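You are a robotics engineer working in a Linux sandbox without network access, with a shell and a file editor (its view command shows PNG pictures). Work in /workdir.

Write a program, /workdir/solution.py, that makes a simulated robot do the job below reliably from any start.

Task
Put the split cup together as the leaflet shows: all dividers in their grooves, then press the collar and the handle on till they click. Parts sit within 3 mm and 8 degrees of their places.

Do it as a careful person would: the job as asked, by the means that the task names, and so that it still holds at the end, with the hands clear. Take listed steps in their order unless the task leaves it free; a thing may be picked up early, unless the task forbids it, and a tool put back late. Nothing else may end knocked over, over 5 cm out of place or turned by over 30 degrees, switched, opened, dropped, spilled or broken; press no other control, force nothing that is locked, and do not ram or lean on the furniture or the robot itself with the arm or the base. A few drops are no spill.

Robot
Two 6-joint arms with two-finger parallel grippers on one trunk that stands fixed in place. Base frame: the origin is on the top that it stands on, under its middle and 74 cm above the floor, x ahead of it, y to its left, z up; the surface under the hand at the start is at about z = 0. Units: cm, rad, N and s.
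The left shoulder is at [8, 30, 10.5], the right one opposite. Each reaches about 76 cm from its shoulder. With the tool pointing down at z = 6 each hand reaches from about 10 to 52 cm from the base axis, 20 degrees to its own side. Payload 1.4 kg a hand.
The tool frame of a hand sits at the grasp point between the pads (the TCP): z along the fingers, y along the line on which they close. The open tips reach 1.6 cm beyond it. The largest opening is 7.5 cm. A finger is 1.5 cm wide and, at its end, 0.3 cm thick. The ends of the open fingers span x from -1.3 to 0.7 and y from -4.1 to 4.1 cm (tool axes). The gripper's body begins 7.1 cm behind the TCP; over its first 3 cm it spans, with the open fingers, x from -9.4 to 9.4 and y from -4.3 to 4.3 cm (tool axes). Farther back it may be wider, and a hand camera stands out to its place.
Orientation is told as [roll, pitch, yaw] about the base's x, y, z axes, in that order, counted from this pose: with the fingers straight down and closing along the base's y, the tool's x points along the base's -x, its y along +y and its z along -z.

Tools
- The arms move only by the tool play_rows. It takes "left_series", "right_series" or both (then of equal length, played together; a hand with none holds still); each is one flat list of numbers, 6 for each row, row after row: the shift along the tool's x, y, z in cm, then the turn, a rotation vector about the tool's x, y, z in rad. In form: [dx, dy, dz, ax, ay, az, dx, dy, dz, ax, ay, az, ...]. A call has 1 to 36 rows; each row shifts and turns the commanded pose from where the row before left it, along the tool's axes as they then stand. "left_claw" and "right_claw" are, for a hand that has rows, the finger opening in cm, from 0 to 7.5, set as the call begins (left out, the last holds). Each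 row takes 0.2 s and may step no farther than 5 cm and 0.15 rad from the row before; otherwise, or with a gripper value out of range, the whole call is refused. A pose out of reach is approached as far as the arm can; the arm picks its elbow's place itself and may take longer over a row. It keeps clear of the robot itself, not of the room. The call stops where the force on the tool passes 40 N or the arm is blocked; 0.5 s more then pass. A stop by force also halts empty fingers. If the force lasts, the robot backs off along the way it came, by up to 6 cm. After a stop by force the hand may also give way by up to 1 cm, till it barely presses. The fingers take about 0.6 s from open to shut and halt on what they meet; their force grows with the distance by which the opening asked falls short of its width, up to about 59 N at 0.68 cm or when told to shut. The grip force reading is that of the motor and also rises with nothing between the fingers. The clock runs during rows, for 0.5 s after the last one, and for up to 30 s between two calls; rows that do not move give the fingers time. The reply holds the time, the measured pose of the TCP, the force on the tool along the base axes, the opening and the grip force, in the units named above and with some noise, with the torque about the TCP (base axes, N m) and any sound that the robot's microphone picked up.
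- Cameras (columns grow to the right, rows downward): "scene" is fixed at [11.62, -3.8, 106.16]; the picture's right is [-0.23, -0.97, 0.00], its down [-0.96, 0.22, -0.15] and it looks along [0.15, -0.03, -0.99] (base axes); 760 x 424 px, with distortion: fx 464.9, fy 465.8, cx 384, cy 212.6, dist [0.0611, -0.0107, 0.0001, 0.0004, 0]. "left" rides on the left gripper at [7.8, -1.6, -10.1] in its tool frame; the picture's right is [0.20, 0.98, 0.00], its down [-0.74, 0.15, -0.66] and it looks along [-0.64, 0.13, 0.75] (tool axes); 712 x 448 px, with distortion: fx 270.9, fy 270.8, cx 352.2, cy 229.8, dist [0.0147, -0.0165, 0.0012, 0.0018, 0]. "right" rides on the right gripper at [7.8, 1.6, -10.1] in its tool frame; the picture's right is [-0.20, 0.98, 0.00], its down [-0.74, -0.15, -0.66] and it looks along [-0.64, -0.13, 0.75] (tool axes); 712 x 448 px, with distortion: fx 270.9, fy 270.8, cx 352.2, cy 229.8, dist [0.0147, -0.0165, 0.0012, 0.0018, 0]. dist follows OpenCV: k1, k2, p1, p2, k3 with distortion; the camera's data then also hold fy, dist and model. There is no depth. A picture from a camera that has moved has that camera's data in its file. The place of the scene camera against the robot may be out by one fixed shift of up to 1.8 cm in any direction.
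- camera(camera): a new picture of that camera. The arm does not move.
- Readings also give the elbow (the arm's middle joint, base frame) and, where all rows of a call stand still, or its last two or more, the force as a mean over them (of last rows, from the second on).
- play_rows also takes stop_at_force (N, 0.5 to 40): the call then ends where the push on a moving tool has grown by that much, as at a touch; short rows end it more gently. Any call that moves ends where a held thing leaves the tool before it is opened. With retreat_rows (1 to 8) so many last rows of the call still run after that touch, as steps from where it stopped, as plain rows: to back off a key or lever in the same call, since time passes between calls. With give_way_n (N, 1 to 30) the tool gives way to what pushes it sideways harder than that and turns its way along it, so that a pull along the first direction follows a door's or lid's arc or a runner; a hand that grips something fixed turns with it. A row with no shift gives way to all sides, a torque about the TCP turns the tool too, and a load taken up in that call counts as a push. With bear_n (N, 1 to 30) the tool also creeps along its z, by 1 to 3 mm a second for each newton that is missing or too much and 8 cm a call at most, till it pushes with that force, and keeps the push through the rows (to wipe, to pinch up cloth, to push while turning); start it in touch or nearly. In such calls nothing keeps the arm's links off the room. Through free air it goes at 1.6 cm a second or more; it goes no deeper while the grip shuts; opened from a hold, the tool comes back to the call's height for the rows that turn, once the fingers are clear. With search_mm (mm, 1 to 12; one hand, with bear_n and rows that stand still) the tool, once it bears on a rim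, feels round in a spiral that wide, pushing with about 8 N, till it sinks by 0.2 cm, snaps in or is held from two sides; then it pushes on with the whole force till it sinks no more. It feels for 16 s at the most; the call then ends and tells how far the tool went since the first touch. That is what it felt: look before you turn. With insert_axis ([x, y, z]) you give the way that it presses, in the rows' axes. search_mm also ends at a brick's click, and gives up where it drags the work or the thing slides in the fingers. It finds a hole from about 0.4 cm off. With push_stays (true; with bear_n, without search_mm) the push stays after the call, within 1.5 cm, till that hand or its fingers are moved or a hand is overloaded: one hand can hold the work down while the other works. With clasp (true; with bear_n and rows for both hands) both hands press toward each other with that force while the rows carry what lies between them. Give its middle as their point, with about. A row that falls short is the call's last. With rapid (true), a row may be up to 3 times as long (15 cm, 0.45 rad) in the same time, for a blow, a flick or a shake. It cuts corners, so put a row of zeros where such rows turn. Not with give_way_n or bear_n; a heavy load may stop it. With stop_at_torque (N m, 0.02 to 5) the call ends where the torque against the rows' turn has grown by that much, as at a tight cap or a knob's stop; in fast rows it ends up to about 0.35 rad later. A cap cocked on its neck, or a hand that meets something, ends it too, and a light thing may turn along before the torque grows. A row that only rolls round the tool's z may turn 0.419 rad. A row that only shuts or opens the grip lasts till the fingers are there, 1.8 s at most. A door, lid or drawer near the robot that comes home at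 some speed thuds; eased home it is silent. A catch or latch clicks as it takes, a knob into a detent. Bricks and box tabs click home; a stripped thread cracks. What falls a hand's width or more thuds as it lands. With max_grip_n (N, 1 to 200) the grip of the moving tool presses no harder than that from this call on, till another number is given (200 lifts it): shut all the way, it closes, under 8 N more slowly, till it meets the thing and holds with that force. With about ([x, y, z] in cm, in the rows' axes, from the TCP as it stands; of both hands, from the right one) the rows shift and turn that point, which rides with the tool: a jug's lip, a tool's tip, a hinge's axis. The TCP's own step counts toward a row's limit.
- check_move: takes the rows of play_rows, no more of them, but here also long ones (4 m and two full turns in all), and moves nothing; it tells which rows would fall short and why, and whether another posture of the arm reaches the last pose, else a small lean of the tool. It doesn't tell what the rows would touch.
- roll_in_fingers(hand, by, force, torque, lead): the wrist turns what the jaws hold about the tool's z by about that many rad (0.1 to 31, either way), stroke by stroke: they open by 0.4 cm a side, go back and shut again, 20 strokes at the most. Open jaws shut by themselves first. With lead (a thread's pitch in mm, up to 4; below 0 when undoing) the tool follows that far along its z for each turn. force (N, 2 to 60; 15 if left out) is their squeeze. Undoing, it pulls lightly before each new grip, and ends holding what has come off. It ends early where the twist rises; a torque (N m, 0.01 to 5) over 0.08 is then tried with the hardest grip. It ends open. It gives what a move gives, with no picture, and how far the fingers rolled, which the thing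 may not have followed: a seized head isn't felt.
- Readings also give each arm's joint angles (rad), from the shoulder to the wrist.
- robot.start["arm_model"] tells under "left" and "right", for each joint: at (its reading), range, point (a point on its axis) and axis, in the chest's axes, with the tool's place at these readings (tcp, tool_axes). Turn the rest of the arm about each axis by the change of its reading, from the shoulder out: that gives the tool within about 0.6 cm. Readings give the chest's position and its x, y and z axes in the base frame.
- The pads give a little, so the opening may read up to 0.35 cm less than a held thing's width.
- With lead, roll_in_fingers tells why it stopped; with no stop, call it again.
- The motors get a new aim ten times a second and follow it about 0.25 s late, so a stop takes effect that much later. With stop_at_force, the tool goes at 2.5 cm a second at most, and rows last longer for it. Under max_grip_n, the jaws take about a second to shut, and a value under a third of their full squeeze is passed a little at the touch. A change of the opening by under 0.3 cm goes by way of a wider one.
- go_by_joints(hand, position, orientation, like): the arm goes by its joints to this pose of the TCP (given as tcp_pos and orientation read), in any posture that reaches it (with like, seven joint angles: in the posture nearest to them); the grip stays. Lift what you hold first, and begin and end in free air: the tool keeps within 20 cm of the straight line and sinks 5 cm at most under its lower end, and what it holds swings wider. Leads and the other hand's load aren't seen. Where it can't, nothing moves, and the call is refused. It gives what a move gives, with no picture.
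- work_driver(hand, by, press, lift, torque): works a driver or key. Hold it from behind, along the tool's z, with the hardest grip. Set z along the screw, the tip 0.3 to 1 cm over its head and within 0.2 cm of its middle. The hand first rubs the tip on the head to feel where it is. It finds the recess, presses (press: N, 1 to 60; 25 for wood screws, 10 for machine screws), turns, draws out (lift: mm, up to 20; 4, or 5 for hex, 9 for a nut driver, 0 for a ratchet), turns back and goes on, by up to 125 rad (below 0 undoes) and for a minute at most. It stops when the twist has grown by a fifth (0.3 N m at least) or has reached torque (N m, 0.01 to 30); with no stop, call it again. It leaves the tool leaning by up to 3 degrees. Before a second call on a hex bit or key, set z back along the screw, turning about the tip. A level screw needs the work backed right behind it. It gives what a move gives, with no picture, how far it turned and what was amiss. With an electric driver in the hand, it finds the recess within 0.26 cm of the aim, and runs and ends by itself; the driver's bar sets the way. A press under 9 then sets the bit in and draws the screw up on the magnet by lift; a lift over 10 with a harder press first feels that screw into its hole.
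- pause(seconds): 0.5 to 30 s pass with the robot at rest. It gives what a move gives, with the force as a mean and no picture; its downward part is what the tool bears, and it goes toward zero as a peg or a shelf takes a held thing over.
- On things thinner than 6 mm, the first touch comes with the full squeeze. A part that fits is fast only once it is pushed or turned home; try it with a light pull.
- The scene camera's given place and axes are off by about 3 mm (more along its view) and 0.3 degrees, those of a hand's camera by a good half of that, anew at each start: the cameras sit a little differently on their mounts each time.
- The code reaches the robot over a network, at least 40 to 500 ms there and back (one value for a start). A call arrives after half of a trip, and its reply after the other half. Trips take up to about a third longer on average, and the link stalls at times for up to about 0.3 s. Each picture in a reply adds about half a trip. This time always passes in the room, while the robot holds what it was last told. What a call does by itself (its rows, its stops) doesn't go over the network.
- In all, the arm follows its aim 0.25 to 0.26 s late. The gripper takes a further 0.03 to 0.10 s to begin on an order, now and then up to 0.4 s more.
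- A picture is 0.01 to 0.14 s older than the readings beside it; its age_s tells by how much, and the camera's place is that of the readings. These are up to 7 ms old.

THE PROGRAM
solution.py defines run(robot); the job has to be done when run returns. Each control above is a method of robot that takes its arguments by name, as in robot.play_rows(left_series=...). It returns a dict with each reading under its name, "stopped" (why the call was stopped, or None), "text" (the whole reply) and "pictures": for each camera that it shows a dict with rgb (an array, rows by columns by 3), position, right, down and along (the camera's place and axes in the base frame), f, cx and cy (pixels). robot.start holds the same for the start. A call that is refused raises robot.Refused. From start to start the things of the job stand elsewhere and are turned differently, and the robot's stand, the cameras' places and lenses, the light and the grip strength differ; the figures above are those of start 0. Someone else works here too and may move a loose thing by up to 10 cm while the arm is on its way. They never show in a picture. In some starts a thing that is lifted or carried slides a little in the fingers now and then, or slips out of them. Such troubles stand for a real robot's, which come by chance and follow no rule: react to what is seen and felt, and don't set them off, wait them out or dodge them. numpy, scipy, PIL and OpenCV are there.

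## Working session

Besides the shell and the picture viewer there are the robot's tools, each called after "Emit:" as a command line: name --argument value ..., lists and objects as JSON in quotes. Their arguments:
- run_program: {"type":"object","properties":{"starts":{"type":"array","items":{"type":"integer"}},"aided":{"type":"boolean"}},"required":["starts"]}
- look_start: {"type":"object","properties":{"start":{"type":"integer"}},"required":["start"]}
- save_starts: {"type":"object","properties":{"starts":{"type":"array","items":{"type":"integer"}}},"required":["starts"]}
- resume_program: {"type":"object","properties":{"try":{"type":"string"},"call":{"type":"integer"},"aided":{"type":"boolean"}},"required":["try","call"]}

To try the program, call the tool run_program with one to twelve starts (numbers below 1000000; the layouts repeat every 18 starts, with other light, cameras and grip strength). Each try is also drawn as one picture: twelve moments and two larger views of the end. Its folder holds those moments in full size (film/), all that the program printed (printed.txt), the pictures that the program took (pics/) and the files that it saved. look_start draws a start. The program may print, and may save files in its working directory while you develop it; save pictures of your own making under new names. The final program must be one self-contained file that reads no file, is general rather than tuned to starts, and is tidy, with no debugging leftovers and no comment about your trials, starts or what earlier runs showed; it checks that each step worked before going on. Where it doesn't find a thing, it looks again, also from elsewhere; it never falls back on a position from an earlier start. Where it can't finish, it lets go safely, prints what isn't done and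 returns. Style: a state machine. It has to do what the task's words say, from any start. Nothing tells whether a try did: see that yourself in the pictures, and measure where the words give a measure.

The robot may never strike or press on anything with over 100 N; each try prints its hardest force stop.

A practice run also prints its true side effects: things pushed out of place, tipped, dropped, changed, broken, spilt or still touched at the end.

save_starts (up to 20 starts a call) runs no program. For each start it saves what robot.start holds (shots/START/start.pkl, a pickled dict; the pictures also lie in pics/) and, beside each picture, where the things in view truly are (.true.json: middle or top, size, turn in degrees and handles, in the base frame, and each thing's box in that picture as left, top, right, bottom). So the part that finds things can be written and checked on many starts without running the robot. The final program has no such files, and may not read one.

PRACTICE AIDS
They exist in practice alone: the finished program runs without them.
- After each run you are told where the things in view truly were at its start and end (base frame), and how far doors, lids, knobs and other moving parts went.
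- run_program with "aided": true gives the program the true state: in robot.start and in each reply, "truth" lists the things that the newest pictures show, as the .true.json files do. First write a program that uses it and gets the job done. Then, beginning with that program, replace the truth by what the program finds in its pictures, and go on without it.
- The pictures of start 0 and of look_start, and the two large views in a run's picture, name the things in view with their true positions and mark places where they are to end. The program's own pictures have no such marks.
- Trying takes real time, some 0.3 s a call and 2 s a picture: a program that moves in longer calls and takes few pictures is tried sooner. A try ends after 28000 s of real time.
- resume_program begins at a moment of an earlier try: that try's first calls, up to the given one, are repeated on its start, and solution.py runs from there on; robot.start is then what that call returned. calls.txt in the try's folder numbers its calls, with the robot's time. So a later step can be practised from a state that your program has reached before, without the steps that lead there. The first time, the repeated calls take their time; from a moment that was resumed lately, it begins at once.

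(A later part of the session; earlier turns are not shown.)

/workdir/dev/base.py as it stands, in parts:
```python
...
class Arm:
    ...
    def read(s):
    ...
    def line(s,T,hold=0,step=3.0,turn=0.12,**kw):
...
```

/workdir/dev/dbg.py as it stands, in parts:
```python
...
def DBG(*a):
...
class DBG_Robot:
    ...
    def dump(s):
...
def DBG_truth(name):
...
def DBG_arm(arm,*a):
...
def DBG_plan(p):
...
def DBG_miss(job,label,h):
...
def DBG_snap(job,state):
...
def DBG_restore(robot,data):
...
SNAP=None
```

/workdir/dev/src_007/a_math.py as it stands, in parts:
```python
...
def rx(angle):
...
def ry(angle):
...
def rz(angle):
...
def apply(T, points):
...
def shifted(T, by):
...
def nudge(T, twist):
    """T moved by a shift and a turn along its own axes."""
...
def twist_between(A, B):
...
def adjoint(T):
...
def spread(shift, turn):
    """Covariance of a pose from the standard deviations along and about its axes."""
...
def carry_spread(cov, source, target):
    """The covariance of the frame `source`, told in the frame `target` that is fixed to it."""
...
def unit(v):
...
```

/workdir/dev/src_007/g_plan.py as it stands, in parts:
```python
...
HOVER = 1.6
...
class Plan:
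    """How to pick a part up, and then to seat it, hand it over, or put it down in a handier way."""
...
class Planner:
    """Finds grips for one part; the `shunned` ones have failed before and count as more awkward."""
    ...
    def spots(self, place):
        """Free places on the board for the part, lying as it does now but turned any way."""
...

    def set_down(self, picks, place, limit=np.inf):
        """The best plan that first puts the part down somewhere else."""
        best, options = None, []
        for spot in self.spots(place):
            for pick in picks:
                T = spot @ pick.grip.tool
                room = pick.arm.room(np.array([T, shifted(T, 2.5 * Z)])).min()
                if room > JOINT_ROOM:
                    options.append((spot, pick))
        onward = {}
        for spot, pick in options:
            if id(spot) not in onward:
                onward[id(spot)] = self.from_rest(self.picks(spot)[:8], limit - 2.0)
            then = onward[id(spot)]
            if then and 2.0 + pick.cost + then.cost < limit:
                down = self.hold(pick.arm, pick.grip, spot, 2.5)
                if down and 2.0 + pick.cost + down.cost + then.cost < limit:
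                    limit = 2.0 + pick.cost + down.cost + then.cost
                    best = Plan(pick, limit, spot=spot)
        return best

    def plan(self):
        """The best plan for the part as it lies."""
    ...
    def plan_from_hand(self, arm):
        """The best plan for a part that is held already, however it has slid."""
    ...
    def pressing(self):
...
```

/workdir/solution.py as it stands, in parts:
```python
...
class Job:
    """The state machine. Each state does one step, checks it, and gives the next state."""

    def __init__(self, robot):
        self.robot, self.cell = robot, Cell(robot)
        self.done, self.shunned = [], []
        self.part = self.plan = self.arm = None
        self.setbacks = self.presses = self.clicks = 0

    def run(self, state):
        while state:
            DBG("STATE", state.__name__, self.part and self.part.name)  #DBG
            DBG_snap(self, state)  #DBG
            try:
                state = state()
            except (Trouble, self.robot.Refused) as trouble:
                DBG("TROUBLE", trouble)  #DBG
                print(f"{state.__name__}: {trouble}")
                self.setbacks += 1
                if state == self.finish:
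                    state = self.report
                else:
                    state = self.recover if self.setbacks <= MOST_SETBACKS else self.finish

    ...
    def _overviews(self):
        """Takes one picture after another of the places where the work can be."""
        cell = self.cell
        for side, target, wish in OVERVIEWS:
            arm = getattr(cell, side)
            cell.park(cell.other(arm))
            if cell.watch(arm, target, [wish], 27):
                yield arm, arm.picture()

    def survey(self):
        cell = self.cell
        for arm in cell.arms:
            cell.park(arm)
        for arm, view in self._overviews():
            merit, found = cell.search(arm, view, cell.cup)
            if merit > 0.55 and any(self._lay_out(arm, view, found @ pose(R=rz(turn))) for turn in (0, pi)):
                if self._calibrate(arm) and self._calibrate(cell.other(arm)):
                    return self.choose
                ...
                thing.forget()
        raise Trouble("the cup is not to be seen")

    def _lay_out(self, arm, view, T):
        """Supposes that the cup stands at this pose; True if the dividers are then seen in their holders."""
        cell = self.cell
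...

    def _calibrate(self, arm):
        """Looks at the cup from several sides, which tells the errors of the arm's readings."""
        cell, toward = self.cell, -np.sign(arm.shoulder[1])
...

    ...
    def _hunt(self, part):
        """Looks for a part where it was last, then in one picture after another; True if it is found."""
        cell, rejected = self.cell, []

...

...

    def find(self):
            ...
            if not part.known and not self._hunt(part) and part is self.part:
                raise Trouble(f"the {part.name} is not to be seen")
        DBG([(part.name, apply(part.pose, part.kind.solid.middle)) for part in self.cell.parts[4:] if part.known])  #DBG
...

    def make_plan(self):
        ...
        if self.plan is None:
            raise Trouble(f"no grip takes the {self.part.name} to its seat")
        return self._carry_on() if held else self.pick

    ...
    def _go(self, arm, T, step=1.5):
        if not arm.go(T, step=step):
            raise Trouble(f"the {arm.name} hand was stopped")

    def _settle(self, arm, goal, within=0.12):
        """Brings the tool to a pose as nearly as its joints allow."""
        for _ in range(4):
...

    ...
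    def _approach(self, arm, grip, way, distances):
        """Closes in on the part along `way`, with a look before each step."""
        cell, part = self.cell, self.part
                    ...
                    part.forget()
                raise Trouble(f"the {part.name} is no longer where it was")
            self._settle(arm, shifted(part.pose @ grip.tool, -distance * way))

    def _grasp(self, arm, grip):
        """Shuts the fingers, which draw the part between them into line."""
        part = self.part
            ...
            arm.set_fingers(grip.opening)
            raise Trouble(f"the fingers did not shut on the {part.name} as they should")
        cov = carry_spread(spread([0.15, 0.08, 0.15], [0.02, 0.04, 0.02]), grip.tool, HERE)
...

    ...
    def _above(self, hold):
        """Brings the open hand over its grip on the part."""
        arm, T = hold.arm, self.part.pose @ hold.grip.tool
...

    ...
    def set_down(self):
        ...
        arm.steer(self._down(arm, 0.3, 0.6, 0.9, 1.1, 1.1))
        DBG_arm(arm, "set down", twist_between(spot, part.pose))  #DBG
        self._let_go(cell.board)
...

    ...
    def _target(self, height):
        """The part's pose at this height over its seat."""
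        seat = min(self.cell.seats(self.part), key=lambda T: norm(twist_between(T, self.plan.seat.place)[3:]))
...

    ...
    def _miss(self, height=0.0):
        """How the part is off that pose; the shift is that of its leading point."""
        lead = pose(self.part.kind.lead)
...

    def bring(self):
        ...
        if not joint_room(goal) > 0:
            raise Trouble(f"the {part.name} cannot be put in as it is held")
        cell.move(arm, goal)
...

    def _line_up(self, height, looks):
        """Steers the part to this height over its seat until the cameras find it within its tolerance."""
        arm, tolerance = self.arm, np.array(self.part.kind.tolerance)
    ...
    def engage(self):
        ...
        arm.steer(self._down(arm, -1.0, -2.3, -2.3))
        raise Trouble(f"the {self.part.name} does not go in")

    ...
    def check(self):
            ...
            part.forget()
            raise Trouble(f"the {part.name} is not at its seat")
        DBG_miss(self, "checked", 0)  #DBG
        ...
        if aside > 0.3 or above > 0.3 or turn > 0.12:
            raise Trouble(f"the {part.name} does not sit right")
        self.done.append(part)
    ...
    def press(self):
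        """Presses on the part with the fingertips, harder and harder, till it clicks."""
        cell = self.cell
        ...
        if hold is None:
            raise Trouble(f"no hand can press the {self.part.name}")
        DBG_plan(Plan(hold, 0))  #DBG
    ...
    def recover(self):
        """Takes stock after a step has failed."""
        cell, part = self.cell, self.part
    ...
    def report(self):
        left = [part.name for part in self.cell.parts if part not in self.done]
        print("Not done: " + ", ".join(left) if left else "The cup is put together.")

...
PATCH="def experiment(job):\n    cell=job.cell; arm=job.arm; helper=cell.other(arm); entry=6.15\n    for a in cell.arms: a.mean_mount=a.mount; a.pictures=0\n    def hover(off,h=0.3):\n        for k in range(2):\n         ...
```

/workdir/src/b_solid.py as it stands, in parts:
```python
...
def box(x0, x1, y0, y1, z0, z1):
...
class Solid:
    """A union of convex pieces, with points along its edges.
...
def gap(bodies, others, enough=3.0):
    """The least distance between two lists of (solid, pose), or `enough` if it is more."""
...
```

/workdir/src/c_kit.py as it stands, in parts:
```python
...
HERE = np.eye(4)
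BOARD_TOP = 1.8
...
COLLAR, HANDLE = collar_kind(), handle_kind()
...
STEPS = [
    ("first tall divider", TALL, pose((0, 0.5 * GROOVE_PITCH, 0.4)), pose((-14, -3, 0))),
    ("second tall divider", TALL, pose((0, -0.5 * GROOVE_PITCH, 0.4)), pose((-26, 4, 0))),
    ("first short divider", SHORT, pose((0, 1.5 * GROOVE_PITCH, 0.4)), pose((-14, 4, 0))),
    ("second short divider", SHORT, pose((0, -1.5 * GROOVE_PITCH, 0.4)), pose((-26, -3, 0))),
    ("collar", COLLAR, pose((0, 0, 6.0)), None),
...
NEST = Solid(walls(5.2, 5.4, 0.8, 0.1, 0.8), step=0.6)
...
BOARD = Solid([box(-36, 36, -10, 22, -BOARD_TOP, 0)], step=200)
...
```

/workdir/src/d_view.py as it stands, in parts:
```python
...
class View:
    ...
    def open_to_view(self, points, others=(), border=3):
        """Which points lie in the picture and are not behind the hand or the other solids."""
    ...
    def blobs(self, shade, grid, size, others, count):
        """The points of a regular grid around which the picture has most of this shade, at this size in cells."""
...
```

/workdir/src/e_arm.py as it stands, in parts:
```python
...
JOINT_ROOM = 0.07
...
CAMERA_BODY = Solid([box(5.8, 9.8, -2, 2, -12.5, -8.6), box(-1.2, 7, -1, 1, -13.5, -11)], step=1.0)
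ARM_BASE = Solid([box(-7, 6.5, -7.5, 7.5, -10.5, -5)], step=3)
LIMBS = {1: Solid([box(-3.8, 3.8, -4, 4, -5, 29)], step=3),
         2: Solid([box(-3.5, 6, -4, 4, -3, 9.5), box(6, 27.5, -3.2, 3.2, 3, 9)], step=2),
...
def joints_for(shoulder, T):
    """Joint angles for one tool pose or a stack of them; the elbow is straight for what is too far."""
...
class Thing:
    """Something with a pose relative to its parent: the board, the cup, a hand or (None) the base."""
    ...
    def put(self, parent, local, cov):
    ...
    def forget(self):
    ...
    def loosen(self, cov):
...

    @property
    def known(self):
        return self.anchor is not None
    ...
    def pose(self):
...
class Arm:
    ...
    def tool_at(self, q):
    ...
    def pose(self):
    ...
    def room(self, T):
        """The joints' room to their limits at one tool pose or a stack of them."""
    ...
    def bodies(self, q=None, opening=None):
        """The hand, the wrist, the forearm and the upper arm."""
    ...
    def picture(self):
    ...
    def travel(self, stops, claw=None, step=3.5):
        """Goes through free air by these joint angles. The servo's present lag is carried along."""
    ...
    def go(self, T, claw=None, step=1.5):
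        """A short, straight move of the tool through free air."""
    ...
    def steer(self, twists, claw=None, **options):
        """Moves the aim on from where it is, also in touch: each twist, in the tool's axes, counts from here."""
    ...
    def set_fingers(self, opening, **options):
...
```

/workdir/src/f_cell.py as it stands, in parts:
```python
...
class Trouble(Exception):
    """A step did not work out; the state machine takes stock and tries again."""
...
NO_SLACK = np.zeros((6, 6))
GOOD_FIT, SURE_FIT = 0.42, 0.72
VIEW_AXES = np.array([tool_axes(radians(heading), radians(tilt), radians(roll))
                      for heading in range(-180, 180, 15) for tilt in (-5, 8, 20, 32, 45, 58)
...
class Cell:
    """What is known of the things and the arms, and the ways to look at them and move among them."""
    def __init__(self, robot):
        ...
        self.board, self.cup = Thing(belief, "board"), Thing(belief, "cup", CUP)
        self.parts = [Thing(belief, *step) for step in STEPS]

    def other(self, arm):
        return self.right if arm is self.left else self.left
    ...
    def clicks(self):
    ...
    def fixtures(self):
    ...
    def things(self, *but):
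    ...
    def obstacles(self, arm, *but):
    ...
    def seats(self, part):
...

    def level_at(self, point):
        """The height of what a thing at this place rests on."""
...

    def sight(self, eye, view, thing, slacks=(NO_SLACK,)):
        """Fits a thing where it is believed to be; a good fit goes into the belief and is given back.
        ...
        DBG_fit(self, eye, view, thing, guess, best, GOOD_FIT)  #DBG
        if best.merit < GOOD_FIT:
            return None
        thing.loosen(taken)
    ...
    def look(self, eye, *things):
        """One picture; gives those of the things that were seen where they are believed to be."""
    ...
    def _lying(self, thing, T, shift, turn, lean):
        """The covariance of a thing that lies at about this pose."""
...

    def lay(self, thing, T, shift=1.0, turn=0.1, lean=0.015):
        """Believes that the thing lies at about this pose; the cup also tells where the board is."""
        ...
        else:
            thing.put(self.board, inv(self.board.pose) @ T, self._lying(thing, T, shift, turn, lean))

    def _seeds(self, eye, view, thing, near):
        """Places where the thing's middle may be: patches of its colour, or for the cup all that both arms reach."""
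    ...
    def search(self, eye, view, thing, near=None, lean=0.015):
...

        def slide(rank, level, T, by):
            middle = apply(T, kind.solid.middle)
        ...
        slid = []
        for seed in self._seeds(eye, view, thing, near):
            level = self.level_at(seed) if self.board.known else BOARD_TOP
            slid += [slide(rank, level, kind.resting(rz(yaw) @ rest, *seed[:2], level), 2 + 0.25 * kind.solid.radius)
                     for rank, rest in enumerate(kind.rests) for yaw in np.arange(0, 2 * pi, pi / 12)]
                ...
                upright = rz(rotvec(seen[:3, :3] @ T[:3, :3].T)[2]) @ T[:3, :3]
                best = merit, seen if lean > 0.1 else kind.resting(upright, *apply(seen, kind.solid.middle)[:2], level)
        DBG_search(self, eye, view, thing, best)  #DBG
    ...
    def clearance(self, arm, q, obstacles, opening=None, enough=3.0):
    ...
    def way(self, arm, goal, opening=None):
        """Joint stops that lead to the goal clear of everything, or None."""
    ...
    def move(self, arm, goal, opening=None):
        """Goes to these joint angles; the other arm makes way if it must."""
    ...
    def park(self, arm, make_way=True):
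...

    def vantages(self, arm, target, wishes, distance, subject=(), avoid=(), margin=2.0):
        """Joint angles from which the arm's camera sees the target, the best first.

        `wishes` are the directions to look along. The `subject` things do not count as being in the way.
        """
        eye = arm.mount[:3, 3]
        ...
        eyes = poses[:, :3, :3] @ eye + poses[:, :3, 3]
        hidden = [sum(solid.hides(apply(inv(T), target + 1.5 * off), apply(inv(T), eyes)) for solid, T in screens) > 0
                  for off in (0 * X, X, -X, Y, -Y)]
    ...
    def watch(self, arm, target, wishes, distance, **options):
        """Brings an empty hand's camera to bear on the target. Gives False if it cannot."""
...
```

```bash
cd /workdir; cat > dev/ed.py <<'EOF'
def sub(f,a,b,n=1):
    s=open('/workdir/src/'+f).read(); assert s.count(a)>=1,(f,a); open('/workdir/src/'+f,'w').write(s.replace(a,b) if n==0 else s.replace(a,b,n))
def between(f,a,b,new):
    s=open('/workdir/src/'+f).read(); i=s.index(a); j=s.index(b,i); open('/workdir/src/'+f,'w').write(s[:i]+new+s[j:])
EOF
cd dev; python3 - <<'EOF'
from ed import *
sub('e_arm.py','ARM_BASE = Solid([box(-7, 6.5, -7.5, 7.5, -10.5, -5)], step=3)\n','')
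sub('e_arm.py','''    @property
    def lag(self):''','''    def grips(self, grip):
        """Whether the shut fingers stand as far apart as that grip's width."""
        return max(0.09, grip.width - 0.6) < self.opening < grip.width + 0.4

    @property
    def lag(self):''')
sub('f_cell.py','''        self.parts = [Thing(belief, *step) for step in STEPS]
''','''        self.parts = [Thing(belief, *step) for step in STEPS]
        self.seated = []
''')
between('f_cell.py','    def level_at','    def sight','''    def on_board(self, point, margin=0.0):
        place = apply(inv(self.board.pose), point)[:2]
        return np.all((place > BOARD.low[:2] - margin) & (place < BOARD.high[:2] + margin))

    # -- seeing

    def _built_in(self, thing):
        """The parts that are fitted as one with the cup, once they hide much of it."""
        return self.seated if thing is self.cup and len(self.seated) >= 4 else []

    def _members(self, thing):
        members = [(thing.kind.solid, HERE)] + [(NEST, HERE)] * (thing is self.cup)
        return members + [(part.kind.solid, part.seat) for part in self._built_in(thing)]

    def _in_the_way(self, eye, thing, grow=0.06):
        """What may hide the thing, in the camera's frame."""
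        solids = [(solid, T, grow) for solid, T in self.things(thing, *self._built_in(thing))]
        if self.board.known:
            solids += [(solid, T, 0.05) for solid, T in self.fixtures()[3:]]
            if thing.kind.solid.shade == "dark":
                solids.append((BOARD, self.board.pose, 0.25))
        solids += [(solid, T, 0.3 + grow) for arm in self.arms if arm is not eye for solid, T in arm.bodies()]
        back = inv(eye.camera().pose)
        return [(solid, back @ T, by) for solid, T, by in solids]

''')
sub('f_cell.py','        if best.merit < GOOD_FIT:\n','        if best.merit < GOOD_FIT or best.count < FEWEST_EDGES:\n')
sub('f_cell.py','GOOD_FIT, SURE_FIT = 0.42, 0.72','GOOD_FIT, SURE_FIT, FEWEST_EDGES = 0.42, 0.72, 24')
between('f_cell.py','    def _seeds','        def slide(rank','''    def _seeds(self, eye, view, thing, near, astray):
        """Places where the thing's middle may be: patches of its colour, or for the cup all that both arms reach."""
        frame, solid = eye.camera().pose, thing.kind.solid
        if thing is self.cup:
            seeds = np.array([(x, y, 5.0) for x in range(23, 42, 6) for y in range(-21, 16, 5)])
            return list(seeds[view.open_to_view(apply(inv(frame), seeds))])
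        xs, ys = np.meshgrid(np.arange(10, 56, 0.5), np.arange(-54, 44, 0.5))
        heights = np.full_like(xs, BOARD_TOP + 0.6 * min(solid.high - solid.low))
        grid = apply(inv(frame), np.stack([xs, ys, heights], axis=-1))
        seeds = apply(frame, view.blobs(solid.shade, grid, solid.radius, self._in_the_way(eye, thing, 0.5), 12))
        seeds = [seed for seed in seeds if seed[0] > 13 and (astray or self.on_board(seed, 3.0))]
        return seeds[:4] if near is None else [near] + [seed for seed in seeds if norm(seed - near) < 13][:2]

    def search(self, eye, view, thing, near=None, astray=False):
        """Searches the picture, or its part near a place, for a loose thing; gives merit and pose.

        A thing that is `astray` may lie off the board, or lean on something.
        """
        thing.forget()
        kind, camera, lean = thing.kind, eye.camera(), LEAN[astray]
        back, eye_at, members = inv(camera.pose), camera.pose[:3, 3], self._members(thing)
        others = self._in_the_way(eye, thing)

''')
sub('f_cell.py','''        for seed in self._seeds(eye, view, thing, near):
            level = self.level_at(seed) if self.board.known else BOARD_TOP
''','''        for seed in self._seeds(eye, view, thing, near, astray):
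            level = BOARD_TOP if thing is self.cup or self.on_board(seed) else 0.0
''')
sub('f_cell.py','seen if lean > 0.1 else','seen if astray else')
sub('f_cell.py','turn=0.1, lean=0.015):','turn=0.1, astray=False):')
sub('f_cell.py','self._lying(thing, T, shift, turn, lean))','self._lying(thing, T, shift, turn, LEAN[astray]))')
sub('f_cell.py','VIEW_AXES =','LEAN = {False: 0.015, True: 0.2}\nVIEW_AXES =')
sub('f_cell.py','avoid=(), margin=2.0):','avoid=(), margin=2.0, size=1.5):')
sub('f_cell.py','target + 1.5 * off','target + size * off')
sub('f_cell.py','''        `wishes` are the directions to look along. The `subject` things do not count as being in the way.''','''        `wishes` are the directions to look along. The `subject` things do not count as being in the way
        of the target and what lies within `size` of it.''')
EOF
cat > /workdir/src/h_job.py <<'EOF'
# ---------------------------------------------------------------- the job

MOST_SETBACKS = 5
NUDGED = (spread(0.03, 0.005), spread(0.5, 0.1))
WIGGLES = (0, 0, 1, 0, 1.3, 1, 0, 1.3)
OVERVIEWS = (("right", (32, -8, 3), (0.4, 0.45, -0.8)), ("right", (33, -26, 2), (0.5, 0.0, -0.85)),
             ("left", (34, 8, 3), (0.0, -0.6, -0.8)), ("right", (42, -12, 2), (0.5, 0.4, -0.8)),
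             ("left", (33, 24, 2), (0.5, 0.0, -0.85)), ("right", (24, -38, 2), (0.1, -0.5, -0.85)))


class Job:
    """The state machine. Each state does one step, checks it, and gives the next state."""

    def __init__(self, robot):
        self.robot, self.cell = robot, Cell(robot)
        self.part = self.plan = self.arm = None
        self.shunned = []
        self.setbacks = self.tries = self.presses = self.clicks = 0

    def run(self, state):
        while state:
            DBG("STATE", state.__name__, self.part and self.part.name)  #DBG
            DBG_snap(self, state)  #DBG
            try:
                state = state()
            except (Trouble, self.robot.Refused) as trouble:
                DBG("TROUBLE", trouble)  #DBG
                print(f"{state.__name__}: {trouble}")
                self.setbacks += 1
                if state == self.finish:
                    state = self.report
                else:
                    state = self.recover if self.setbacks <= MOST_SETBACKS else self.finish

    # -- finding the cup and the parts

    def _overviews(self):
        """Takes one picture after another of the places where the work can be."""
        cell = self.cell
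        for side, target, wish in OVERVIEWS:
            arm = getattr(cell, side)
            cell.park(cell.other(arm))
            if cell.watch(arm, target, [wish], 27):
                yield arm, arm.picture()

    def survey(self):
        cell = self.cell
        for arm in cell.arms:
            cell.park(arm)
        for arm, view in self._overviews():
            merit, found = cell.search(arm, view, cell.cup)
            if merit > 0.55 and any(self._lay_out(arm, view, found @ pose(R=rz(turn))) for turn in (0, pi)):
                if self._calibrate(arm) and self._calibrate(cell.other(arm)):
                    return self.choose
            for thing in (*cell.parts, cell.cup, cell.board):
                thing.forget()
        raise Trouble("the cup is not to be seen")

    def _lay_out(self, arm, view, T):
        """Supposes that the cup stands at this pose; True if the dividers are then seen in their holders."""
        cell = self.cell
        cell.lay(cell.cup, T, 3.0, 0.15)
        standing = [part for part in cell.parts if part.holder is not None]
        for part in standing:
            part.put(cell.board, part.holder, spread([0.15, 0.05, 0.03], [0.02, 0.005, 0.015]))
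        return cell.sight(arm, view, cell.cup) and sum(bool(cell.sight(arm, view, part)) for part in standing) >= 2

    def _calibrate(self, arm):
        """Looks at the cup from several sides, which tells the errors of the arm's readings."""
        cell, toward = self.cell, -np.sign(arm.shoulder[1])
        cell.park(cell.other(arm))
        seen = 0
        for wish, distance in (((0.1, 0.6 * toward, -0.8), 27), ((0.65, 0.3 * toward, -0.7), 22), ((-0.2, 0.6 * toward, -0.75), 22)):
            if cell.watch(arm, apply(cell.cup.pose, (0, 0, 5)), [wish], distance, subject=[cell.cup], margin=4.0):
                seen += cell.cup in cell.look(arm, cell.cup, *cell.parts)
        return seen >= 2

    def choose(self):
        cell = self.cell
        left = [part for part in cell.parts if part not in cell.seated]
        if not left:
            return self.finish
        self.part, self.shunned, self.setbacks, self.presses, self.clicks = left[0], [], 0, 0, cell.clicks
        return self.make_plan if self.part.known and cell.seated else self.find

    def _close_views(self, place):
        """Takes pictures of a place from near by, each from another side."""
        cell = self.cell
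        for arm in sorted(cell.arms, key=lambda arm: norm(place - arm.shoulder)):
            outward = unit((place - arm.shoulder) * [1, 1, 0])
            cell.park(cell.other(arm))
            for side, slant in ((0.7, 0.55), (-0.7, 0.55), (0, 0.2)):
                if cell.watch(arm, place, [rz(side) @ (slant * outward - 0.8 * Z)], 19):
                    yield arm, arm.picture()

    def _look_closely(self, part, place, astray):
        """Searches for the part around this place; True if two views agree on how it lies."""
        cell, finds = self.cell, []
        for count, (arm, view) in zip(range(4), self._close_views(place)):
            cell.sight(arm, view, cell.cup)
            merit, T = cell.search(arm, view, part, place, astray)
            if merit > GOOD_FIT:
                twins = [T] if part.kind.twin is None else [T, T @ part.kind.twin]
                offs = [twist_between(A, B) for A in twins for other, B in finds if merit + other > 1.05]
                if any(norm(off[:3]) < 2.5 and norm(off[3:]) < 0.3 for off in offs):
                    cell.lay(part, T, astray=astray)
                    if cell.sight(arm, view, part):
                        return True
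                finds.append((merit, T))
                place = apply(T, part.kind.solid.middle)
            elif len(finds) < count:
                break
        part.forget()
        return False

    def _hunt(self, part, astray):
        """Looks for a part where it was last, then in one picture after another; True if it is found."""
        cell, tried = self.cell, []

        def pictures():
            for arm in cell.arms:
                cell.park(arm)
            yield cell.scene, cell.scene.picture()
            yield from self._overviews()

        if part.last_seen is not None and self._look_closely(part, np.r_[part.last_seen[:2], BOARD_TOP + 1], astray):
            return True
        for eye, view in pictures():
            cell.sight(eye, view, cell.cup)
            merit, T = cell.search(eye, view, part, None, astray)
            if merit > 0.4:
                place = apply(T, part.kind.solid.middle)
                if all(norm(place - other) > 3 or merit > before + 0.08 for before, other in tried):
                    if self._look_closely(part, place, astray):
                        return True
                    tried.append((merit, place))
        return False

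    def find(self):
        """Finds the part, and the other loose ones, which may be in the way."""
        for part in self.cell.parts:
            if not part.known and not self._hunt(part, False) and part is self.part and not self._hunt(part, True):
                raise Trouble(f"the {part.name} is not to be seen")
        DBG([(part.name, apply(part.pose, part.kind.solid.middle)) for part in self.cell.parts[4:] if part.known])  #DBG
        return self.make_plan

    def make_plan(self):
        planner, held = Planner(self.cell, self.part, self.shunned), self.part.parent in self.cell.arms
        self.plan = planner.plan_from_hand(self.arm) if held else planner.plan()
        DBG_plan(self.plan)  #DBG
        if self.plan is None and held:
            return self.put_aside
        if self.plan is None:
            self.part.forget()
            raise Trouble(f"no grip takes the {self.part.name} to its seat")
        return self._carry_on() if held else self.pick

    def _carry_on(self):
        if self.plan.spot is not None:
            return self.set_down
        return self.bring if self.plan.meeting is None else self.hand_over

    # -- gripping and letting go

    def _go(self, arm, T, step=1.5):
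        if not arm.go(T, step=step):
            raise Trouble(f"the {arm.name} hand was stopped")

    def _settle(self, arm, goal, within=0.12):
        """Brings the tool to a pose as nearly as its joints allow."""
        for _ in range(4):
            self._go(arm, goal)
            miss = twist_between(arm.pose, goal)
            if norm(miss[:3]) < within and norm(miss[3:]) < 0.02:
                break

    def _sink(self, arm, *depths):
        """Moves the aim straight down through these depths, also in touch; False if the arm is stopped."""
        return arm.steer([np.r_[-depth * arm.pose[2, :3], 0, 0, 0] for depth in depths])

    def _approach(self, arm, grip, way, distances):
        """Closes in on the part along `way`, with a look before each step."""
        cell, part = self.cell, self.part
        for distance in distances:
            view = arm.picture()
            cell.sight(arm, view, cell.cup)
            if not cell.sight(arm, view, part, NUDGED):
                if part.parent not in cell.arms:
                    part.forget()
                raise Trouble(f"the {part.name} is no longer where it was")
            self._settle(arm, shifted(part.pose @ grip.tool, -distance * way))

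    def _grasp(self, arm, grip):
        """Shuts the fingers, which draw the part between them into line."""
        part = self.part
        off = twist_between(arm.pose, part.pose @ grip.tool) * [1, 0, 1, 0, 1, 0]
        arm.set_fingers(0)
        DBG_arm(arm, "grasped", off)  #DBG
        if not arm.grips(grip):
            self.shunned.append(grip)
            arm.set_fingers(grip.opening)
            raise Trouble(f"the fingers did not shut on the {part.name} as they should")
        cov = carry_spread(spread([0.15, 0.08, 0.15], [0.02, 0.04, 0.02]), grip.tool, HERE)
        part.put(arm, nudge(HERE, off) @ inv(grip.tool), cov)
        arm.load, arm.grip, self.arm = part, grip, arm

    def _holding(self, *helpers):
        """Measures how the part sits in the fingers, where it may have slid; False if it is not seen there."""
        cell, part, arm = self.cell, self.part, self.arm
        slides = [carry_spread(spread([slide, 0.01, slide], [0.004, turn, 0.004]), arm.grip.tool, HERE)
                  for slide, turn in ((0.03, 0.006), (0.35, 0.1), (0.7, 0.35))]
        seen = False
        for eye in (arm, *helpers):
            view = eye.picture()
            cell.sight(eye, view, cell.cup)
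            seen |= bool(cell.sight(eye, view, part, [NO_SLACK] if seen else slides))
        return seen and arm.grips(arm.grip)

    def _see_load(self, *helpers):
        if not self._holding(*helpers):
            raise Trouble(f"the {self.part.name} is not in the hand as it should be")

    def _let_go(self, parent):
        """Eases the push, opens the fingers a little and lifts them clear."""
        arm, part, T = self.arm, self.part, self.part.pose
        if arm.lag[2] < -0.5:
            self._sink(arm, arm.lag[2] + 0.3, arm.lag[2] + 0.3)
        arm.set_fingers(min(7.5, arm.grip.width + 0.6))
        part.put(parent, inv(parent.pose) @ T, spread(0.2, 0.03))
        arm.load = None
        arm.go(shifted(arm.pose, 3.5 * Z))

    def _above(self, hold):
        """Brings the open hand over its grip on the part."""
        arm, T = hold.arm, self.part.pose @ hold.grip.tool
        top = max(height for height in (2.5, 3.5, 4.5) if height < 3 or arm.room(shifted(T, height * Z)) > JOINT_ROOM)
        self.cell.park(self.cell.other(arm))
        self.cell.move(arm, joints_for(arm.shoulder, shifted(T, top * Z)), hold.grip.opening)

    def pick(self):
        arm, grip = self.plan.pick.arm, self.plan.pick.grip
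        self._above(self.plan.pick)
        self._approach(arm, grip, -Z, (2.3, 0.0))
        self._grasp(arm, grip)
        self._go(arm, shifted(arm.pose, 2.5 * Z), 0.8)
        DBG_arm(arm, "lifted")  #DBG
        self._see_load()
        return self._carry_on()

    def _lay_down(self, spot):
        """Lowers the part, from just over this pose, onto the board and lets go."""
        self._settle(self.arm, shifted(spot @ inv(self.part.local), 0.6 * Z), 0.2)
        self._sink(self.arm, 0.3, 0.6, 0.9, 1.1, 1.1)
        DBG_arm(self.arm, "set down", twist_between(spot, self.part.pose))  #DBG
        self._let_go(self.cell.board)

    def set_down(self):
        """Lays the part down where another grip can take it to its seat."""
        cell, arm, part, spot = self.cell, self.arm, self.part, self.plan.spot
        cell.move(arm, joints_for(arm.shoulder, shifted(spot @ self.plan.pick.grip.tool, 2.5 * Z)))
        self._see_load()
        self._lay_down(spot)
        if not cell.sight(arm, arm.picture(), part, NUDGED):
            part.forget()
            return self.find
        return self.make_plan

    def put_aside(self):
        """Lays the part down on a free place, however it is held."""
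        cell, arm, part = self.cell, self.arm, self.part
        for spot in Planner(cell, part).low_spots(arm):
            stops = cell.way(arm, joints_for(arm.shoulder, shifted(spot @ inv(part.local), 2.5 * Z)))
            if stops is not None and arm.travel(stops):
                self._lay_down(spot)
                part.forget()
                return self.find
        raise Trouble(f"there is no place to lay the {part.name} down")

    def hand_over(self):
        cell, part, giver, taker, grip = self.cell, self.part, self.arm, self.plan.seat.arm, self.plan.seat.grip
        cell.move(giver, joints_for(giver.shoulder, self.plan.meeting @ self.plan.pick.grip.tool))
        self._see_load()
        T = part.pose @ grip.tool
        cell.move(taker, joints_for(taker.shoulder, T @ pose(-4 * Z)), grip.opening)
        self._approach(taker, grip, T[:3, 2], (2.5, 1.5, 0.0))
        self._grasp(taker, grip)
        giver.set_fingers(giver.grip.opening)
        giver.load = None
        self._go(giver, giver.pose @ pose(-4 * Z))
        self._see_load()
        cell.park(giver)
        return self.bring

    # -- putting a part in

    def _target(self, height):
        """The part's pose at this height over its seat."""
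        seat = min(self.cell.seats(self.part), key=lambda T: norm(twist_between(T, self.plan.seat.place)[3:]))
        return seat @ pose(height * Z)

    def _tool_for(self, height):
        return self._target(height) @ inv(self.part.local)

    def _miss(self, height=0.0):
        """How the part is off that pose; the shift is that of its leading point."""
        lead = pose(self.part.kind.lead)
        return twist_between(self._target(height) @ lead, self.part.pose @ lead)

    def _watch_entry(self):
        """Has the other hand's camera watch the place where the part meets the cup."""
        cell, part, arm = self.cell, self.part, self.arm
        helper, entry = cell.other(arm), part.kind.entry
        target = apply(self._target(entry), part.kind.lead)
        avoid = arm.bodies(joints_for(arm.shoulder, self._tool_for(0)))[:5]
        sides = [cell.cup.pose[:3, :3] @ (-0.25, y, -0.5) for y in (0.8, -0.8)]
        raised = [(part.kind.solid, self._target(entry + 0.4))]
        if not (part.kind is HANDLE and cell.watch(helper, target, sides, 18, avoid=avoid + raised, size=0.6)):
            wish = (0.55, -0.5 * np.sign(helper.shoulder[1]), -0.65)
            cell.watch(helper, target, [wish], 20, subject=[cell.cup, *cell.parts], avoid=avoid)
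        DBG("helper", helper.pose[:3, 3], unit(target - helper.camera().pose[:3, 3]), norm(target - helper.camera().pose[:3, 3]))  #DBG

    def bring(self):
        cell, part, arm = self.cell, self.part, self.arm
        goal = joints_for(arm.shoulder, self._tool_for(part.kind.entry + HOVER))
        if arm.room(arm.tool_at(goal)) < 0.02:
            raise Trouble(f"the {part.name} cannot be put in as it is held")
        cell.move(arm, goal)
        self._watch_entry()
        self._see_load(cell.other(arm))
        DBG_miss(self, "arrived", part.kind.entry + HOVER)  #DBG
        self._line_up(part.kind.entry + 0.9, 1)
        self.tries = 0
        return self.align

    def _line_up(self, height, looks):
        """Steers the part to this height over its seat until the cameras find it within its tolerance."""
        arm, tolerance = self.arm, np.array(self.part.kind.tolerance)
        for _ in range(looks):
            for _ in range(4):
                self._go(arm, self._tool_for(height))
                if np.all(np.abs(self._miss(height)) < tolerance):
                    break
            self._see_load(self.cell.other(arm))
            DBG_miss(self, "lined", height)  #DBG
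            if np.all(np.abs(self._miss(height)) < 1.3 * tolerance):
                break

    def align(self):
        if self.tries == len(WIGGLES):
            self.shunned.append(self.arm.grip)
            raise Trouble(f"the {self.part.name} does not go in")
        self._line_up(self.part.kind.entry + 0.35, 3)
        return self.engage

    def _wiggle(self, size, depth):
        """Twists that swing the part's leading point from the wrist while they sink by `depth`."""
        to_tool = adjoint(inv(self.arm.pose) @ self.part.pose @ pose(self.part.kind.lead))
        k = np.arange(1, 33)[:, None]
        swings = size * np.array(self.part.kind.wiggle) * np.sin(k * [3 * pi / 16, pi / 4])
        return [to_tool @ [x, y, -depth * n / 32, -y / 22, x / 22, 0] for n, (x, y) in enumerate(swings, 1)]

    def engage(self):
        """Lowers the part lightly onto its entry, and sees whether it sinks in."""
        arm, entry, size = self.arm, self.part.kind.entry, WIGGLES[self.tries]
        self.tries += 1
        depth = self._miss(entry)[2] + 0.55
        if not (arm.steer(self._wiggle(size, depth)) if size else self._sink(arm, *np.array([1, 2, 3, 4, 4]) * depth / 4)):
            raise Trouble(f"the {arm.name} hand was stopped")
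        DBG_arm(arm, "pushed", size, self._miss(entry)[:3])  #DBG
        self.cell.cup.loosen(spread([0.03, 0.03, 0.005], 0.003))
        self._see_load(self.cell.other(arm))
        DBG_miss(self, "engaged", entry)  #DBG
        return self.lower if self._miss(entry)[2] < -0.17 else self.draw_back

    def draw_back(self):
        """Lifts a part that has caught on an edge."""
        rise = 0.6 - self._miss(self.part.kind.entry)[2] - min(self.arm.lag[2], 0)
        self._sink(self.arm, -rise / 2, -rise, -rise)
        self._see_load(self.cell.other(self.arm))
        return self.align

    @property
    def _clicked(self):
        return self.cell.clicks > self.clicks

    def lower(self):
        """Slides the part home; one that is to click is pushed on till it does."""
        arm, part = self.arm, self.part
        while (height := self._miss()[2]) > 1.0:
            goal = max(height - (0.8 if height > part.kind.entry - 0.6 else 2.0), 0.3)
            self._go(arm, self._tool_for(goal), 0.7)
            DBG_arm(arm, "lowered", self._miss()[:3])  #DBG
            if self._miss()[2] > (height + goal) / 2:
                DBG("blocked")  #DBG
                return self.draw_back
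        depth = height + 0.4
        self._sink(arm, depth / 2, depth, depth)
        DBG_arm(arm, "home", self._miss()[:3])  #DBG
        for _ in range(3):
            if part.kind.pressing and not self._clicked and self._miss()[2] < 0.5:
                self._sink(arm, 0.25, 0.5, 0.5, 0.5)
                DBG_arm(arm, "harder", self._miss()[:3])  #DBG
        if not self._clicked:
            self._see_load(self.cell.other(arm))
            DBG_miss(self, "home", 0)  #DBG
            if self._miss()[2] > 0.55:
                return self.draw_back
        self._let_go(self.cell.cup)
        return self.check

    def check(self):
        """Measures where the part has come to sit; the collar and the handle must have clicked."""
        cell, part = self.cell, self.part
        seen = False
        for arm in cell.arms:
            view = arm.picture()
            cell.sight(arm, view, cell.cup)
            seen |= bool(cell.sight(arm, view, part, [NO_SLACK] if seen else NUDGED))
        DBG_miss(self, "checked", 0)  #DBG
        DBG(DBG_truth(part.name.split()[-1]))  #DBG
        miss = self._miss()
        aside, above, turn = norm(miss[:2]), miss[2], norm(miss[3:])
        if not self._clicked:
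            if not seen:
                part.forget()
                raise Trouble(f"the {part.name} is not at its seat")
            if part.kind.pressing and aside < 0.5 and above < 0.8 and turn < 0.2 and self.presses < 3:
                return self.press
            if part.kind.pressing or aside > 0.3 or above > 0.3 or turn > 0.12:
                self.presses = 0
                raise Trouble(f"the {part.name} does not sit right")
        part.put(cell.cup, part.seat, spread(0.03, 0.005))
        cell.seated.append(part)
        return self.choose

    def press(self):
        """Presses on the part with the fingertips, harder and harder, till it clicks."""
        self.presses += 1
        hold = Planner(self.cell, self.part, self.shunned).pressing()
        if hold is None:
            raise Trouble(f"no hand can press the {self.part.name}")
        DBG_plan(Plan(hold, 0))  #DBG
        arm, going = hold.arm, True
        self.shunned.append(hold.grip)
        self._above(hold)
        self._approach(arm, hold.grip, -Z, (1.5, 0.2))
        while going and not self._clicked and arm.lag[2] > -self.presses:
            going = self._sink(arm, 0.25, 0.5, 0.5, 0.5)
            DBG_arm(arm, "pressed", twist_between(self.part.pose @ hold.grip.tool, arm.pose)[:3])  #DBG
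            going &= twist_between(self.part.pose, arm.pose @ inv(hold.grip.tool))[2] > -1.0
        push = min(arm.lag[2], 0)
        self._sink(arm, push / 2, push, push - 1.5, push - 3.0)
        return self.check

    # -- when things go wrong, and the end

    def recover(self):
        """Takes stock after a step has failed."""
        cell, part, arm = self.cell, self.part, self.arm
        if part is None:
            for thing in (*cell.parts, cell.cup, cell.board):
                thing.forget()
            return self.survey
        for hand in cell.arms:
            if not hand.load and cell.clearance(hand, hand.joints, cell.obstacles(hand)) < 1.0:
                hand.go(hand.pose @ pose(-3 * Z))
            cell.sight(hand, hand.picture(), cell.cup, (NO_SLACK, NUDGED[1]))
        if part.parent in cell.arms:
            arm.set_fingers(0)
            if self._holding():
                return self.make_plan
            if arm.opening > 0.09:
                return self.put_aside
            part.forget()
            arm.load = None
        return self.make_plan if part.known else self.find

    def finish(self):
        """Lays down what is still held, and takes the hands clear of the work."""
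        if self.arm and self.arm.load:
            self.put_aside()
        for arm in self.cell.arms:
            self.cell.park(arm)
        return self.report

    def report(self):
        left = [part.name for part in self.cell.parts if part not in self.cell.seated]
        print("Not done: " + ", ".join(left) if left else "The cup is put together.")


def run(robot):
    robot = DBG_Robot(robot)  #DBG
    try:  #DBG
        if SNAP:  #DBG
            job, state = DBG_restore(robot, zlib.decompress(base64.b64decode(SNAP)))  #DBG
            exec(PATCH, globals(), {"job": job})  #DBG
        else:  #DBG
            job = Job(robot)  #DBG
            state = job.survey  #DBG
        job.run(state)  #DBG
    finally:  #DBG
        robot.dump()  #DBG
    return  #DBG
    job = Job(robot)
    job.run(job.survey)
EOF
python3 - <<'EOF'
from ed import *
sub('g_plan.py','''    def set_down(self, picks''','''    def low_spots(self, arm):
        """Free places that the arm reaches with the part, which it tips as little as it must."""
        T = self.part.pose
        for tip in (np.eye(3), rx(0.4), rx(-0.4), ry(0.4), ry(-0.4)):
            for spot in self.spots(pose(R=tip) @ T):
                tool = spot @ inv(self.part.local)
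                if arm.room(np.array([tool, shifted(tool, 2.5 * Z)])).min() > JOINT_ROOM:
                    if gap(arm.bodies(joints_for(arm.shoulder, tool), arm.opening + 0.6), self.obstacles, 0.1) > 0:
                        yield spot

    def set_down(self, picks''')
EOF
python3 build.py; python3 t2.py 45 0 2 4 6 9 10 11 12 13 16 17
```

```text
1962 lines
0 collar 1.1s seatings 40 ('r w0.87 at[ 0.2 -4.4  2.2] z[ 0.3  0.1 -0.9] room0.38 c0.2', '[-0.   0.3 -0.9] room0.33 c0.8', None, None)
0 handle 29.9s seatings 6 ('r w1.28 at[ 3.8  1.  -3.2] z[ 0.  0. -1.] room0.15 c0.3', None, None, [32.0, -27.0, 3.0])
2 collar 8.4s seatings 40 ('r w1.16 at[ 4.  -0.2  1.9] z[ 0.  0. -1.] room0.31 c0.1', None, None, [29.0, -12.0, 2.0])
2 handle 0.6s seatings 7 ('r w1.28 at[ 3.8  1.  -3.7] z[ 0.  0. -1.] room0.43 c0.1', '[ 0.  -0.3 -0.9] room0.22 c0.7', [26.0, -10.0, 14.0], None)
4 collar 15.9s seatings 40 ('r w1.16 at[ 4.  -0.2  1.9] z[ 0.  0. -1.] room0.41 c0.1', None, None, [28.0, -28.0, 2.0])
4 handle 0.1s seatings 6 ('r w1.6 at[2.6 0.  1.6] z[ 0.1  0.1 -1. ] room0.21 c0.5', '[-0.   0.6 -0.8] room0.38 c0.6', None, None)
6 collar 9.6s seatings 43 ('r w0.87 at[-0.2 -4.4  2.2] z[ 0.3  0.2 -0.9] room0.30 c0.2', None, None, [29.0, -34.0, 2.0])
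6 handle 17.9s seatings 6 ('r w1.28 at[ 3.8  1.  -3.7] z[-0. -0. -1.] room0.12 c0.8', None, None, [44.0, 6.0, 3.0])
9 collar 0.8s seatings 40 ('r w0.87 at[-0.1 -4.4  2.1] z[-0.  -0.2 -1. ] room0.12 c0.4', '[-0.   0.2 -1. ] room0.23 c0.9', None, None)
9 handle 21.0s seatings 7 ('r w4.96 at[2.  1.  0.6] z[-0.  0. -1.] room0.21 c0.9', None, None, [36.0, -22.0, 3.0])
10 collar 0.8s seatings 40 ('r w0.87 at[-0.1  4.4  2.1] z[ 0.1 -0.2 -1. ] room0.33 c0.3', '[-0.   0.2 -1. ] room0.16 c1.0', None, None)
10 handle 2.0s seatings 7 ('l w1.28 at[ 3.8  1.2 -3.5] z[-0.1 -0.2 -1. ] room0.14 c0.5', '[-0.   0.3 -0.9] room0.30 c0.5', [23.0, 12.0, 17.0], None)
11 collar 0.7s seatings 39 ('r w0.87 at[-0.1  4.4  2.1] z[ 0.1 -0.1 -1. ] room0.38 c0.2', '[-0.   0.2 -1. ] room0.21 c0.9', None, None)
11 handle 2.0s seatings 6 ('l w4.96 at[ 2.   1.1 -0.3] z[-0.1 -0.3 -1. ] room0.13 c0.8', '[-0.   0.3 -0.9] room0.33 c0.5', [23.0, 5.0, 18.0], None)
12 collar 0.7s seatings 40 ('r w0.87 at[-0.1  4.4  2.1] z[-0.1  0.1 -1. ] room0.12 c0.4', '[-0.   0.2 -1. ] room0.16 c1.0', None, None)
12 handle 3.6s seatings 7 ('l w1.28 at[ 3.8  1.2 -3.5] z[ 0.1  0.1 -1. ] room0.15 c0.6', '[-0.   0.3 -0.9] room0.30 c0.5', [23.0, 12.0, 17.0], None)
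13 collar 0.7s seatings 40 ('r w0.87 at[-0.2 -4.4  2. ] z[ 0.  0. -1.] room0.07 c0.8', '[ 0.  0. -1.] room0.28 c1.0', None, None)
13 handle 0.5s seatings 6 ('r w1.28 at[ 3.8  1.  -3.7] z[ 0. -0. -1.] room0.39 c0.5', '[ 0.  -0.5 -0.9] room0.16 c1.2', [26.0, -3.0, 23.0], None)
16 collar 0.6s seatings 43 ('r w0.87 at[-0.1 -4.4  2.1] z[-0.1 -0.1 -1. ] room0.11 c0.4', '[-0.   0.2 -1. ] room0.33 c0.8', None, None)
16 handle 0.7s seatings 6 ('l w4.96 at[2. 1. 0.] z[-0. -0. -1.] room0.14 c0.6', '[-0.   0.3 -0.9] room0.36 c0.5', [22.0, 5.0, 14.0], None)
17 collar 0.6s seatings 40 ('r w0.87 at[-0.1 -4.4  2.1] z[ 0.2 -0.  -1. ] room0.42 c0.5', '[-0.   0.2 -1. ] room0.31 c0.8', None, None)
17 handle 10.2s seatings 6 ('r w1.28 at[ 3.8  1.1 -3. ] z[-0.1  0.1 -1. ] room0.24 c1.3', None, None, [31.0, -26.0, 3.0])
```

```bash
cd /workdir/dev; python3 - <<'EOF'
from ed import *
sub('h_job.py','''            arm.set_fingers(0)
            if self._holding():
                return self.make_plan
            if arm.opening > 0.09:
                return self.put_aside
''','''            arm.set_fingers(0)
            if arm.opening > 0.09:
                if self.plan.seat and norm(self._miss()[:2]) < 2 and self._miss(part.kind.entry + 1)[2] < 0:
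                    arm.go(shifted(arm.pose, -self._miss(part.kind.entry + 1)[2] * Z), step=0.7)
                return self.make_plan if self._holding() else self.put_aside
''')
sub('h_job.py','if self.plan.seat and norm','if self.plan and self.plan.seat and norm')
EOF
python3 build.py
```

```text
1962 lines
```

Emit:
run_program --starts '[20,24,29,35]' --aided true

```text
start 20: the program ran to its end; ended at 581 s after 323 calls; force stops 0; side effects: none; picture: runs/010_start20/film.png
truly, at the start (base frame, cm): tall divider middle [26.5, 16.0, 7.2], turned -90.0 degrees; tall divider middle [33.5, 28.0, 7.2], turned -90.0 degrees; short divider middle [26.5, 28.0, 6.3], turned -90.0 degrees; short divider middle [33.5, 16.0, 6.3], turned -90.0 degrees; spout collar middle [34.8, -26.2, 2.7], turned -5.0 degrees; cup handle middle [26.4, -24.3, 2.6], turned 179.0 degrees; divider board middle [35.5, 2.0, 3.4], turned -90.0 degrees; split cup middle [29.5, 0.9, 5.3], turned -90.0 degrees; split cup leaflet middle [63.0, 2.0, 13.3], turned -90.0 degrees; folded teal painting shirt middle [38.0, 66.5, 3.1], turned -89.0 degrees; folded teal painting shirt middle [39.0, 66.9, 1.0], turned -91.0 degrees
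truly, at the end (base frame, cm): tall divider middle [30.4, 2.0, 7.6], turned -90.0 degrees; tall divider middle [28.6, 2.0, 7.6], turned -90.0 degrees; short divider middle [26.9, 2.0, 6.7], turned -90.0 degrees; short divider middle [32.0, 1.9, 6.7], turned -90.0 degrees; spout collar middle [29.5, 3.3, 8.7], turned -90.0 degrees; cup handle middle [29.5, -5.4, 5.4], turned -90.0 degrees; split cup middle [29.5, 0.9, 5.3], turned -90.0 degrees; folded teal painting shirt middle [38.0, 66.5, 3.1], turned -89.0 degrees; divider board middle [35.5, 2.0, 3.4], turned -90.0 degrees; folded teal painting shirt middle [39.0, 66.9, 1.0], turned -91.0 degrees
lower: the first short divider is not in the hand as it should be
The cup is put together.

start 24: the program ran to its end; ended at 1124 s after 625 calls; force stops 0; side effects: none; picture: runs/010_start24/film.png
truly, at the start (base frame, cm): tall divider middle [26.5, 1.0, 7.2], turned -90.0 degrees; tall divider middle [33.5, 13.0, 7.2], turned -90.0 degrees; short divider middle [26.5, 13.0, 6.3], turned -90.0 degrees; short divider middle [33.5, 1.0, 6.3], turned -90.0 degrees; spout collar middle [40.2, -31.6, 2.7], turned 29.0 degrees; cup handle middle [40.6, -6.9, 2.6], turned -65.0 degrees; split cup middle [29.5, -14.1, 5.3], turned -90.0 degrees; divider board middle [35.5, -13.0, 3.4], turned -90.0 degrees; folded teal painting shirt middle [38.0, 51.5, 3.1], turned -89.0 degrees; folded teal painting shirt middle [39.0, 51.9, 1.0], turned -91.0 degrees; split cup leaflet middle [63.2, -16.6, 13.3], turned -90.0 degrees
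truly, at the end (base frame, cm): tall divider middle [30.3, -13.1, 7.6], turned -90.0 degrees; tall divider middle [28.6, -13.1, 7.6], turned -90.0 degrees; short divider middle [26.5, 13.0, 6.3], turned -90.0 degrees; spout collar middle [38.5, -27.0, 2.7], turned 28.0 degrees; folded teal painting shirt middle [38.0, 51.5, 3.1], turned -89.0 degrees; folded teal painting shirt middle [39.0, 51.9, 1.0], turned -91.0 degrees; split cup middle [29.5, -14.1, 5.3], turned -90.0 degrees; divider board middle [35.5, -13.0, 3.4], turned -90.0 degrees; split cup leaflet middle [63.2, -16.6, 13.3], turned -90.0 degrees
pick: the right arm found no free way
align: the second tall divider does not go in
lower: the first short divider is not in the hand as it should be
lower: the first short divider is not in the hand as it should be
lower: the first short divider is not in the hand as it should be
lower: the first short divider is not in the hand as it should be
lower: the first short divider is not in the hand as it should be
pick: the right hand was stopped
Not done: first short divider, second short divider, collar, handle

start 29: the program ran to its end; ended at 814 s after 457 calls; force stops 0; side effects: sc short2 is still touched; picture: runs/010_start29/film.png
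truly, at the start (base frame, cm): tall divider middle [26.5, 11.0, 7.2], turned -90.0 degrees; tall divider middle [33.5, 23.0, 7.2], turned -90.0 degrees; short divider middle [26.5, 23.0, 6.3], turned -90.0 degrees; short divider middle [33.5, 11.0, 6.3], turned -90.0 degrees; spout collar middle [33.7, -21.4, 2.7], turned 124.0 degrees; cup handle middle [45.6, -2.5, 2.6], turned -15.0 degrees; split cup middle [29.5, -4.0, 5.3], turned -90.0 degrees; divider board middle [35.5, -3.0, 3.4], turned -90.0 degrees; folded teal painting shirt middle [38.0, 61.5, 3.1], turned -89.0 degrees; folded teal painting shirt middle [39.0, 61.9, 1.0], turned -91.0 degrees; split cup leaflet middle [63.0, -3.0, 13.3], turned -90.0 degrees; red long-sleeved shirt middle [11.2, 62.4, 2.5]
truly, at the end (base frame, cm): tall divider middle [30.4, -3.0, 7.6], turned -90.0 degrees; tall divider middle [28.7, -3.0, 7.6], turned -90.0 degrees; short divider middle [26.5, 23.0, 6.3], turned -90.0 degrees; short divider middle [32.0, -3.0, 6.7], turned -90.0 degrees; spout collar middle [33.7, -21.4, 2.7], turned 124.0 degrees; cup handle middle [45.6, -2.5, 2.6], turned -15.0 degrees; split cup middle [29.5, -4.1, 5.3], turned -90.0 degrees; divider board middle [35.5, -3.0, 3.4], turned -90.0 degrees; split cup leaflet middle [63.0, -3.0, 13.3], turned -90.0 degrees
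lower: the first short divider is not in the hand as it should be
lower: the first short divider is not in the hand as it should be
lower: the first short divider is not in the hand as it should be
lower: the first short divider is not in the hand as it should be
lower: the first short divider is not in the hand as it should be
lower: the first short divider is not in the hand as it should be
finish: there is no place to lay the first short divider down
Not done: first short divider, second short divider, collar, handle

start 35: the program ran to its end; ended at 1528 s after 548 calls; force stops 0; side effects: sc short2 is still touched; picture: runs/010_start35/film.png
truly, at the start (base frame, cm): tall divider middle [26.5, 6.0, 7.2], turned -90.0 degrees; tall divider middle [33.5, 18.0, 7.2], turned -90.0 degrees; short divider middle [26.5, 18.0, 6.3], turned -90.0 degrees; short divider middle [33.5, 6.0, 6.3], turned -90.0 degrees; spout collar middle [24.3, -30.6, 2.7], turned 171.0 degrees; cup handle middle [37.2, -8.4, 2.6], turned 35.0 degrees; split cup middle [29.5, -9.1, 5.3], turned -90.0 degrees; divider board middle [35.5, -8.0, 3.4], turned -90.0 degrees; folded teal painting shirt middle [38.0, 56.5, 3.1], turned -89.0 degrees; folded teal painting shirt middle [39.0, 56.9, 1.0], turned -91.0 degrees; split cup leaflet middle [63.0, -8.0, 13.3], turned -90.0 degrees
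truly, at the end (base frame, cm): tall divider middle [30.4, -8.1, 7.6], turned -90.0 degrees; tall divider middle [28.7, -8.1, 7.6], turned -90.0 degrees; short divider middle [26.5, 18.0, 6.3], turned -90.0 degrees; short divider middle [32.1, -8.1, 6.7], turned 90.0 degrees; spout collar middle [24.3, -30.6, 2.7], turned 171.0 degrees; cup handle middle [37.2, -8.4, 2.6], turned 35.0 degrees; split cup middle [29.5, -9.1, 5.3], turned -90.0 degrees; divider board middle [35.5, -8.0, 3.4], turned -90.0 degrees; split cup leaflet middle [63.0, -8.0, 13.3], turned -90.0 degrees
lower: the first short divider is not in the hand as it should be
lower: the first short divider is not in the hand as it should be
lower: the first short divider is not in the hand as it should be
lower: the first short divider is not in the hand as it should be
make_plan: no grip takes the first short divider to its seat
lower: the first short divider is not in the hand as it should be
finish: there is no place to lay the first short divider down
Not done: first short divider, second short divider, collar, handle
```

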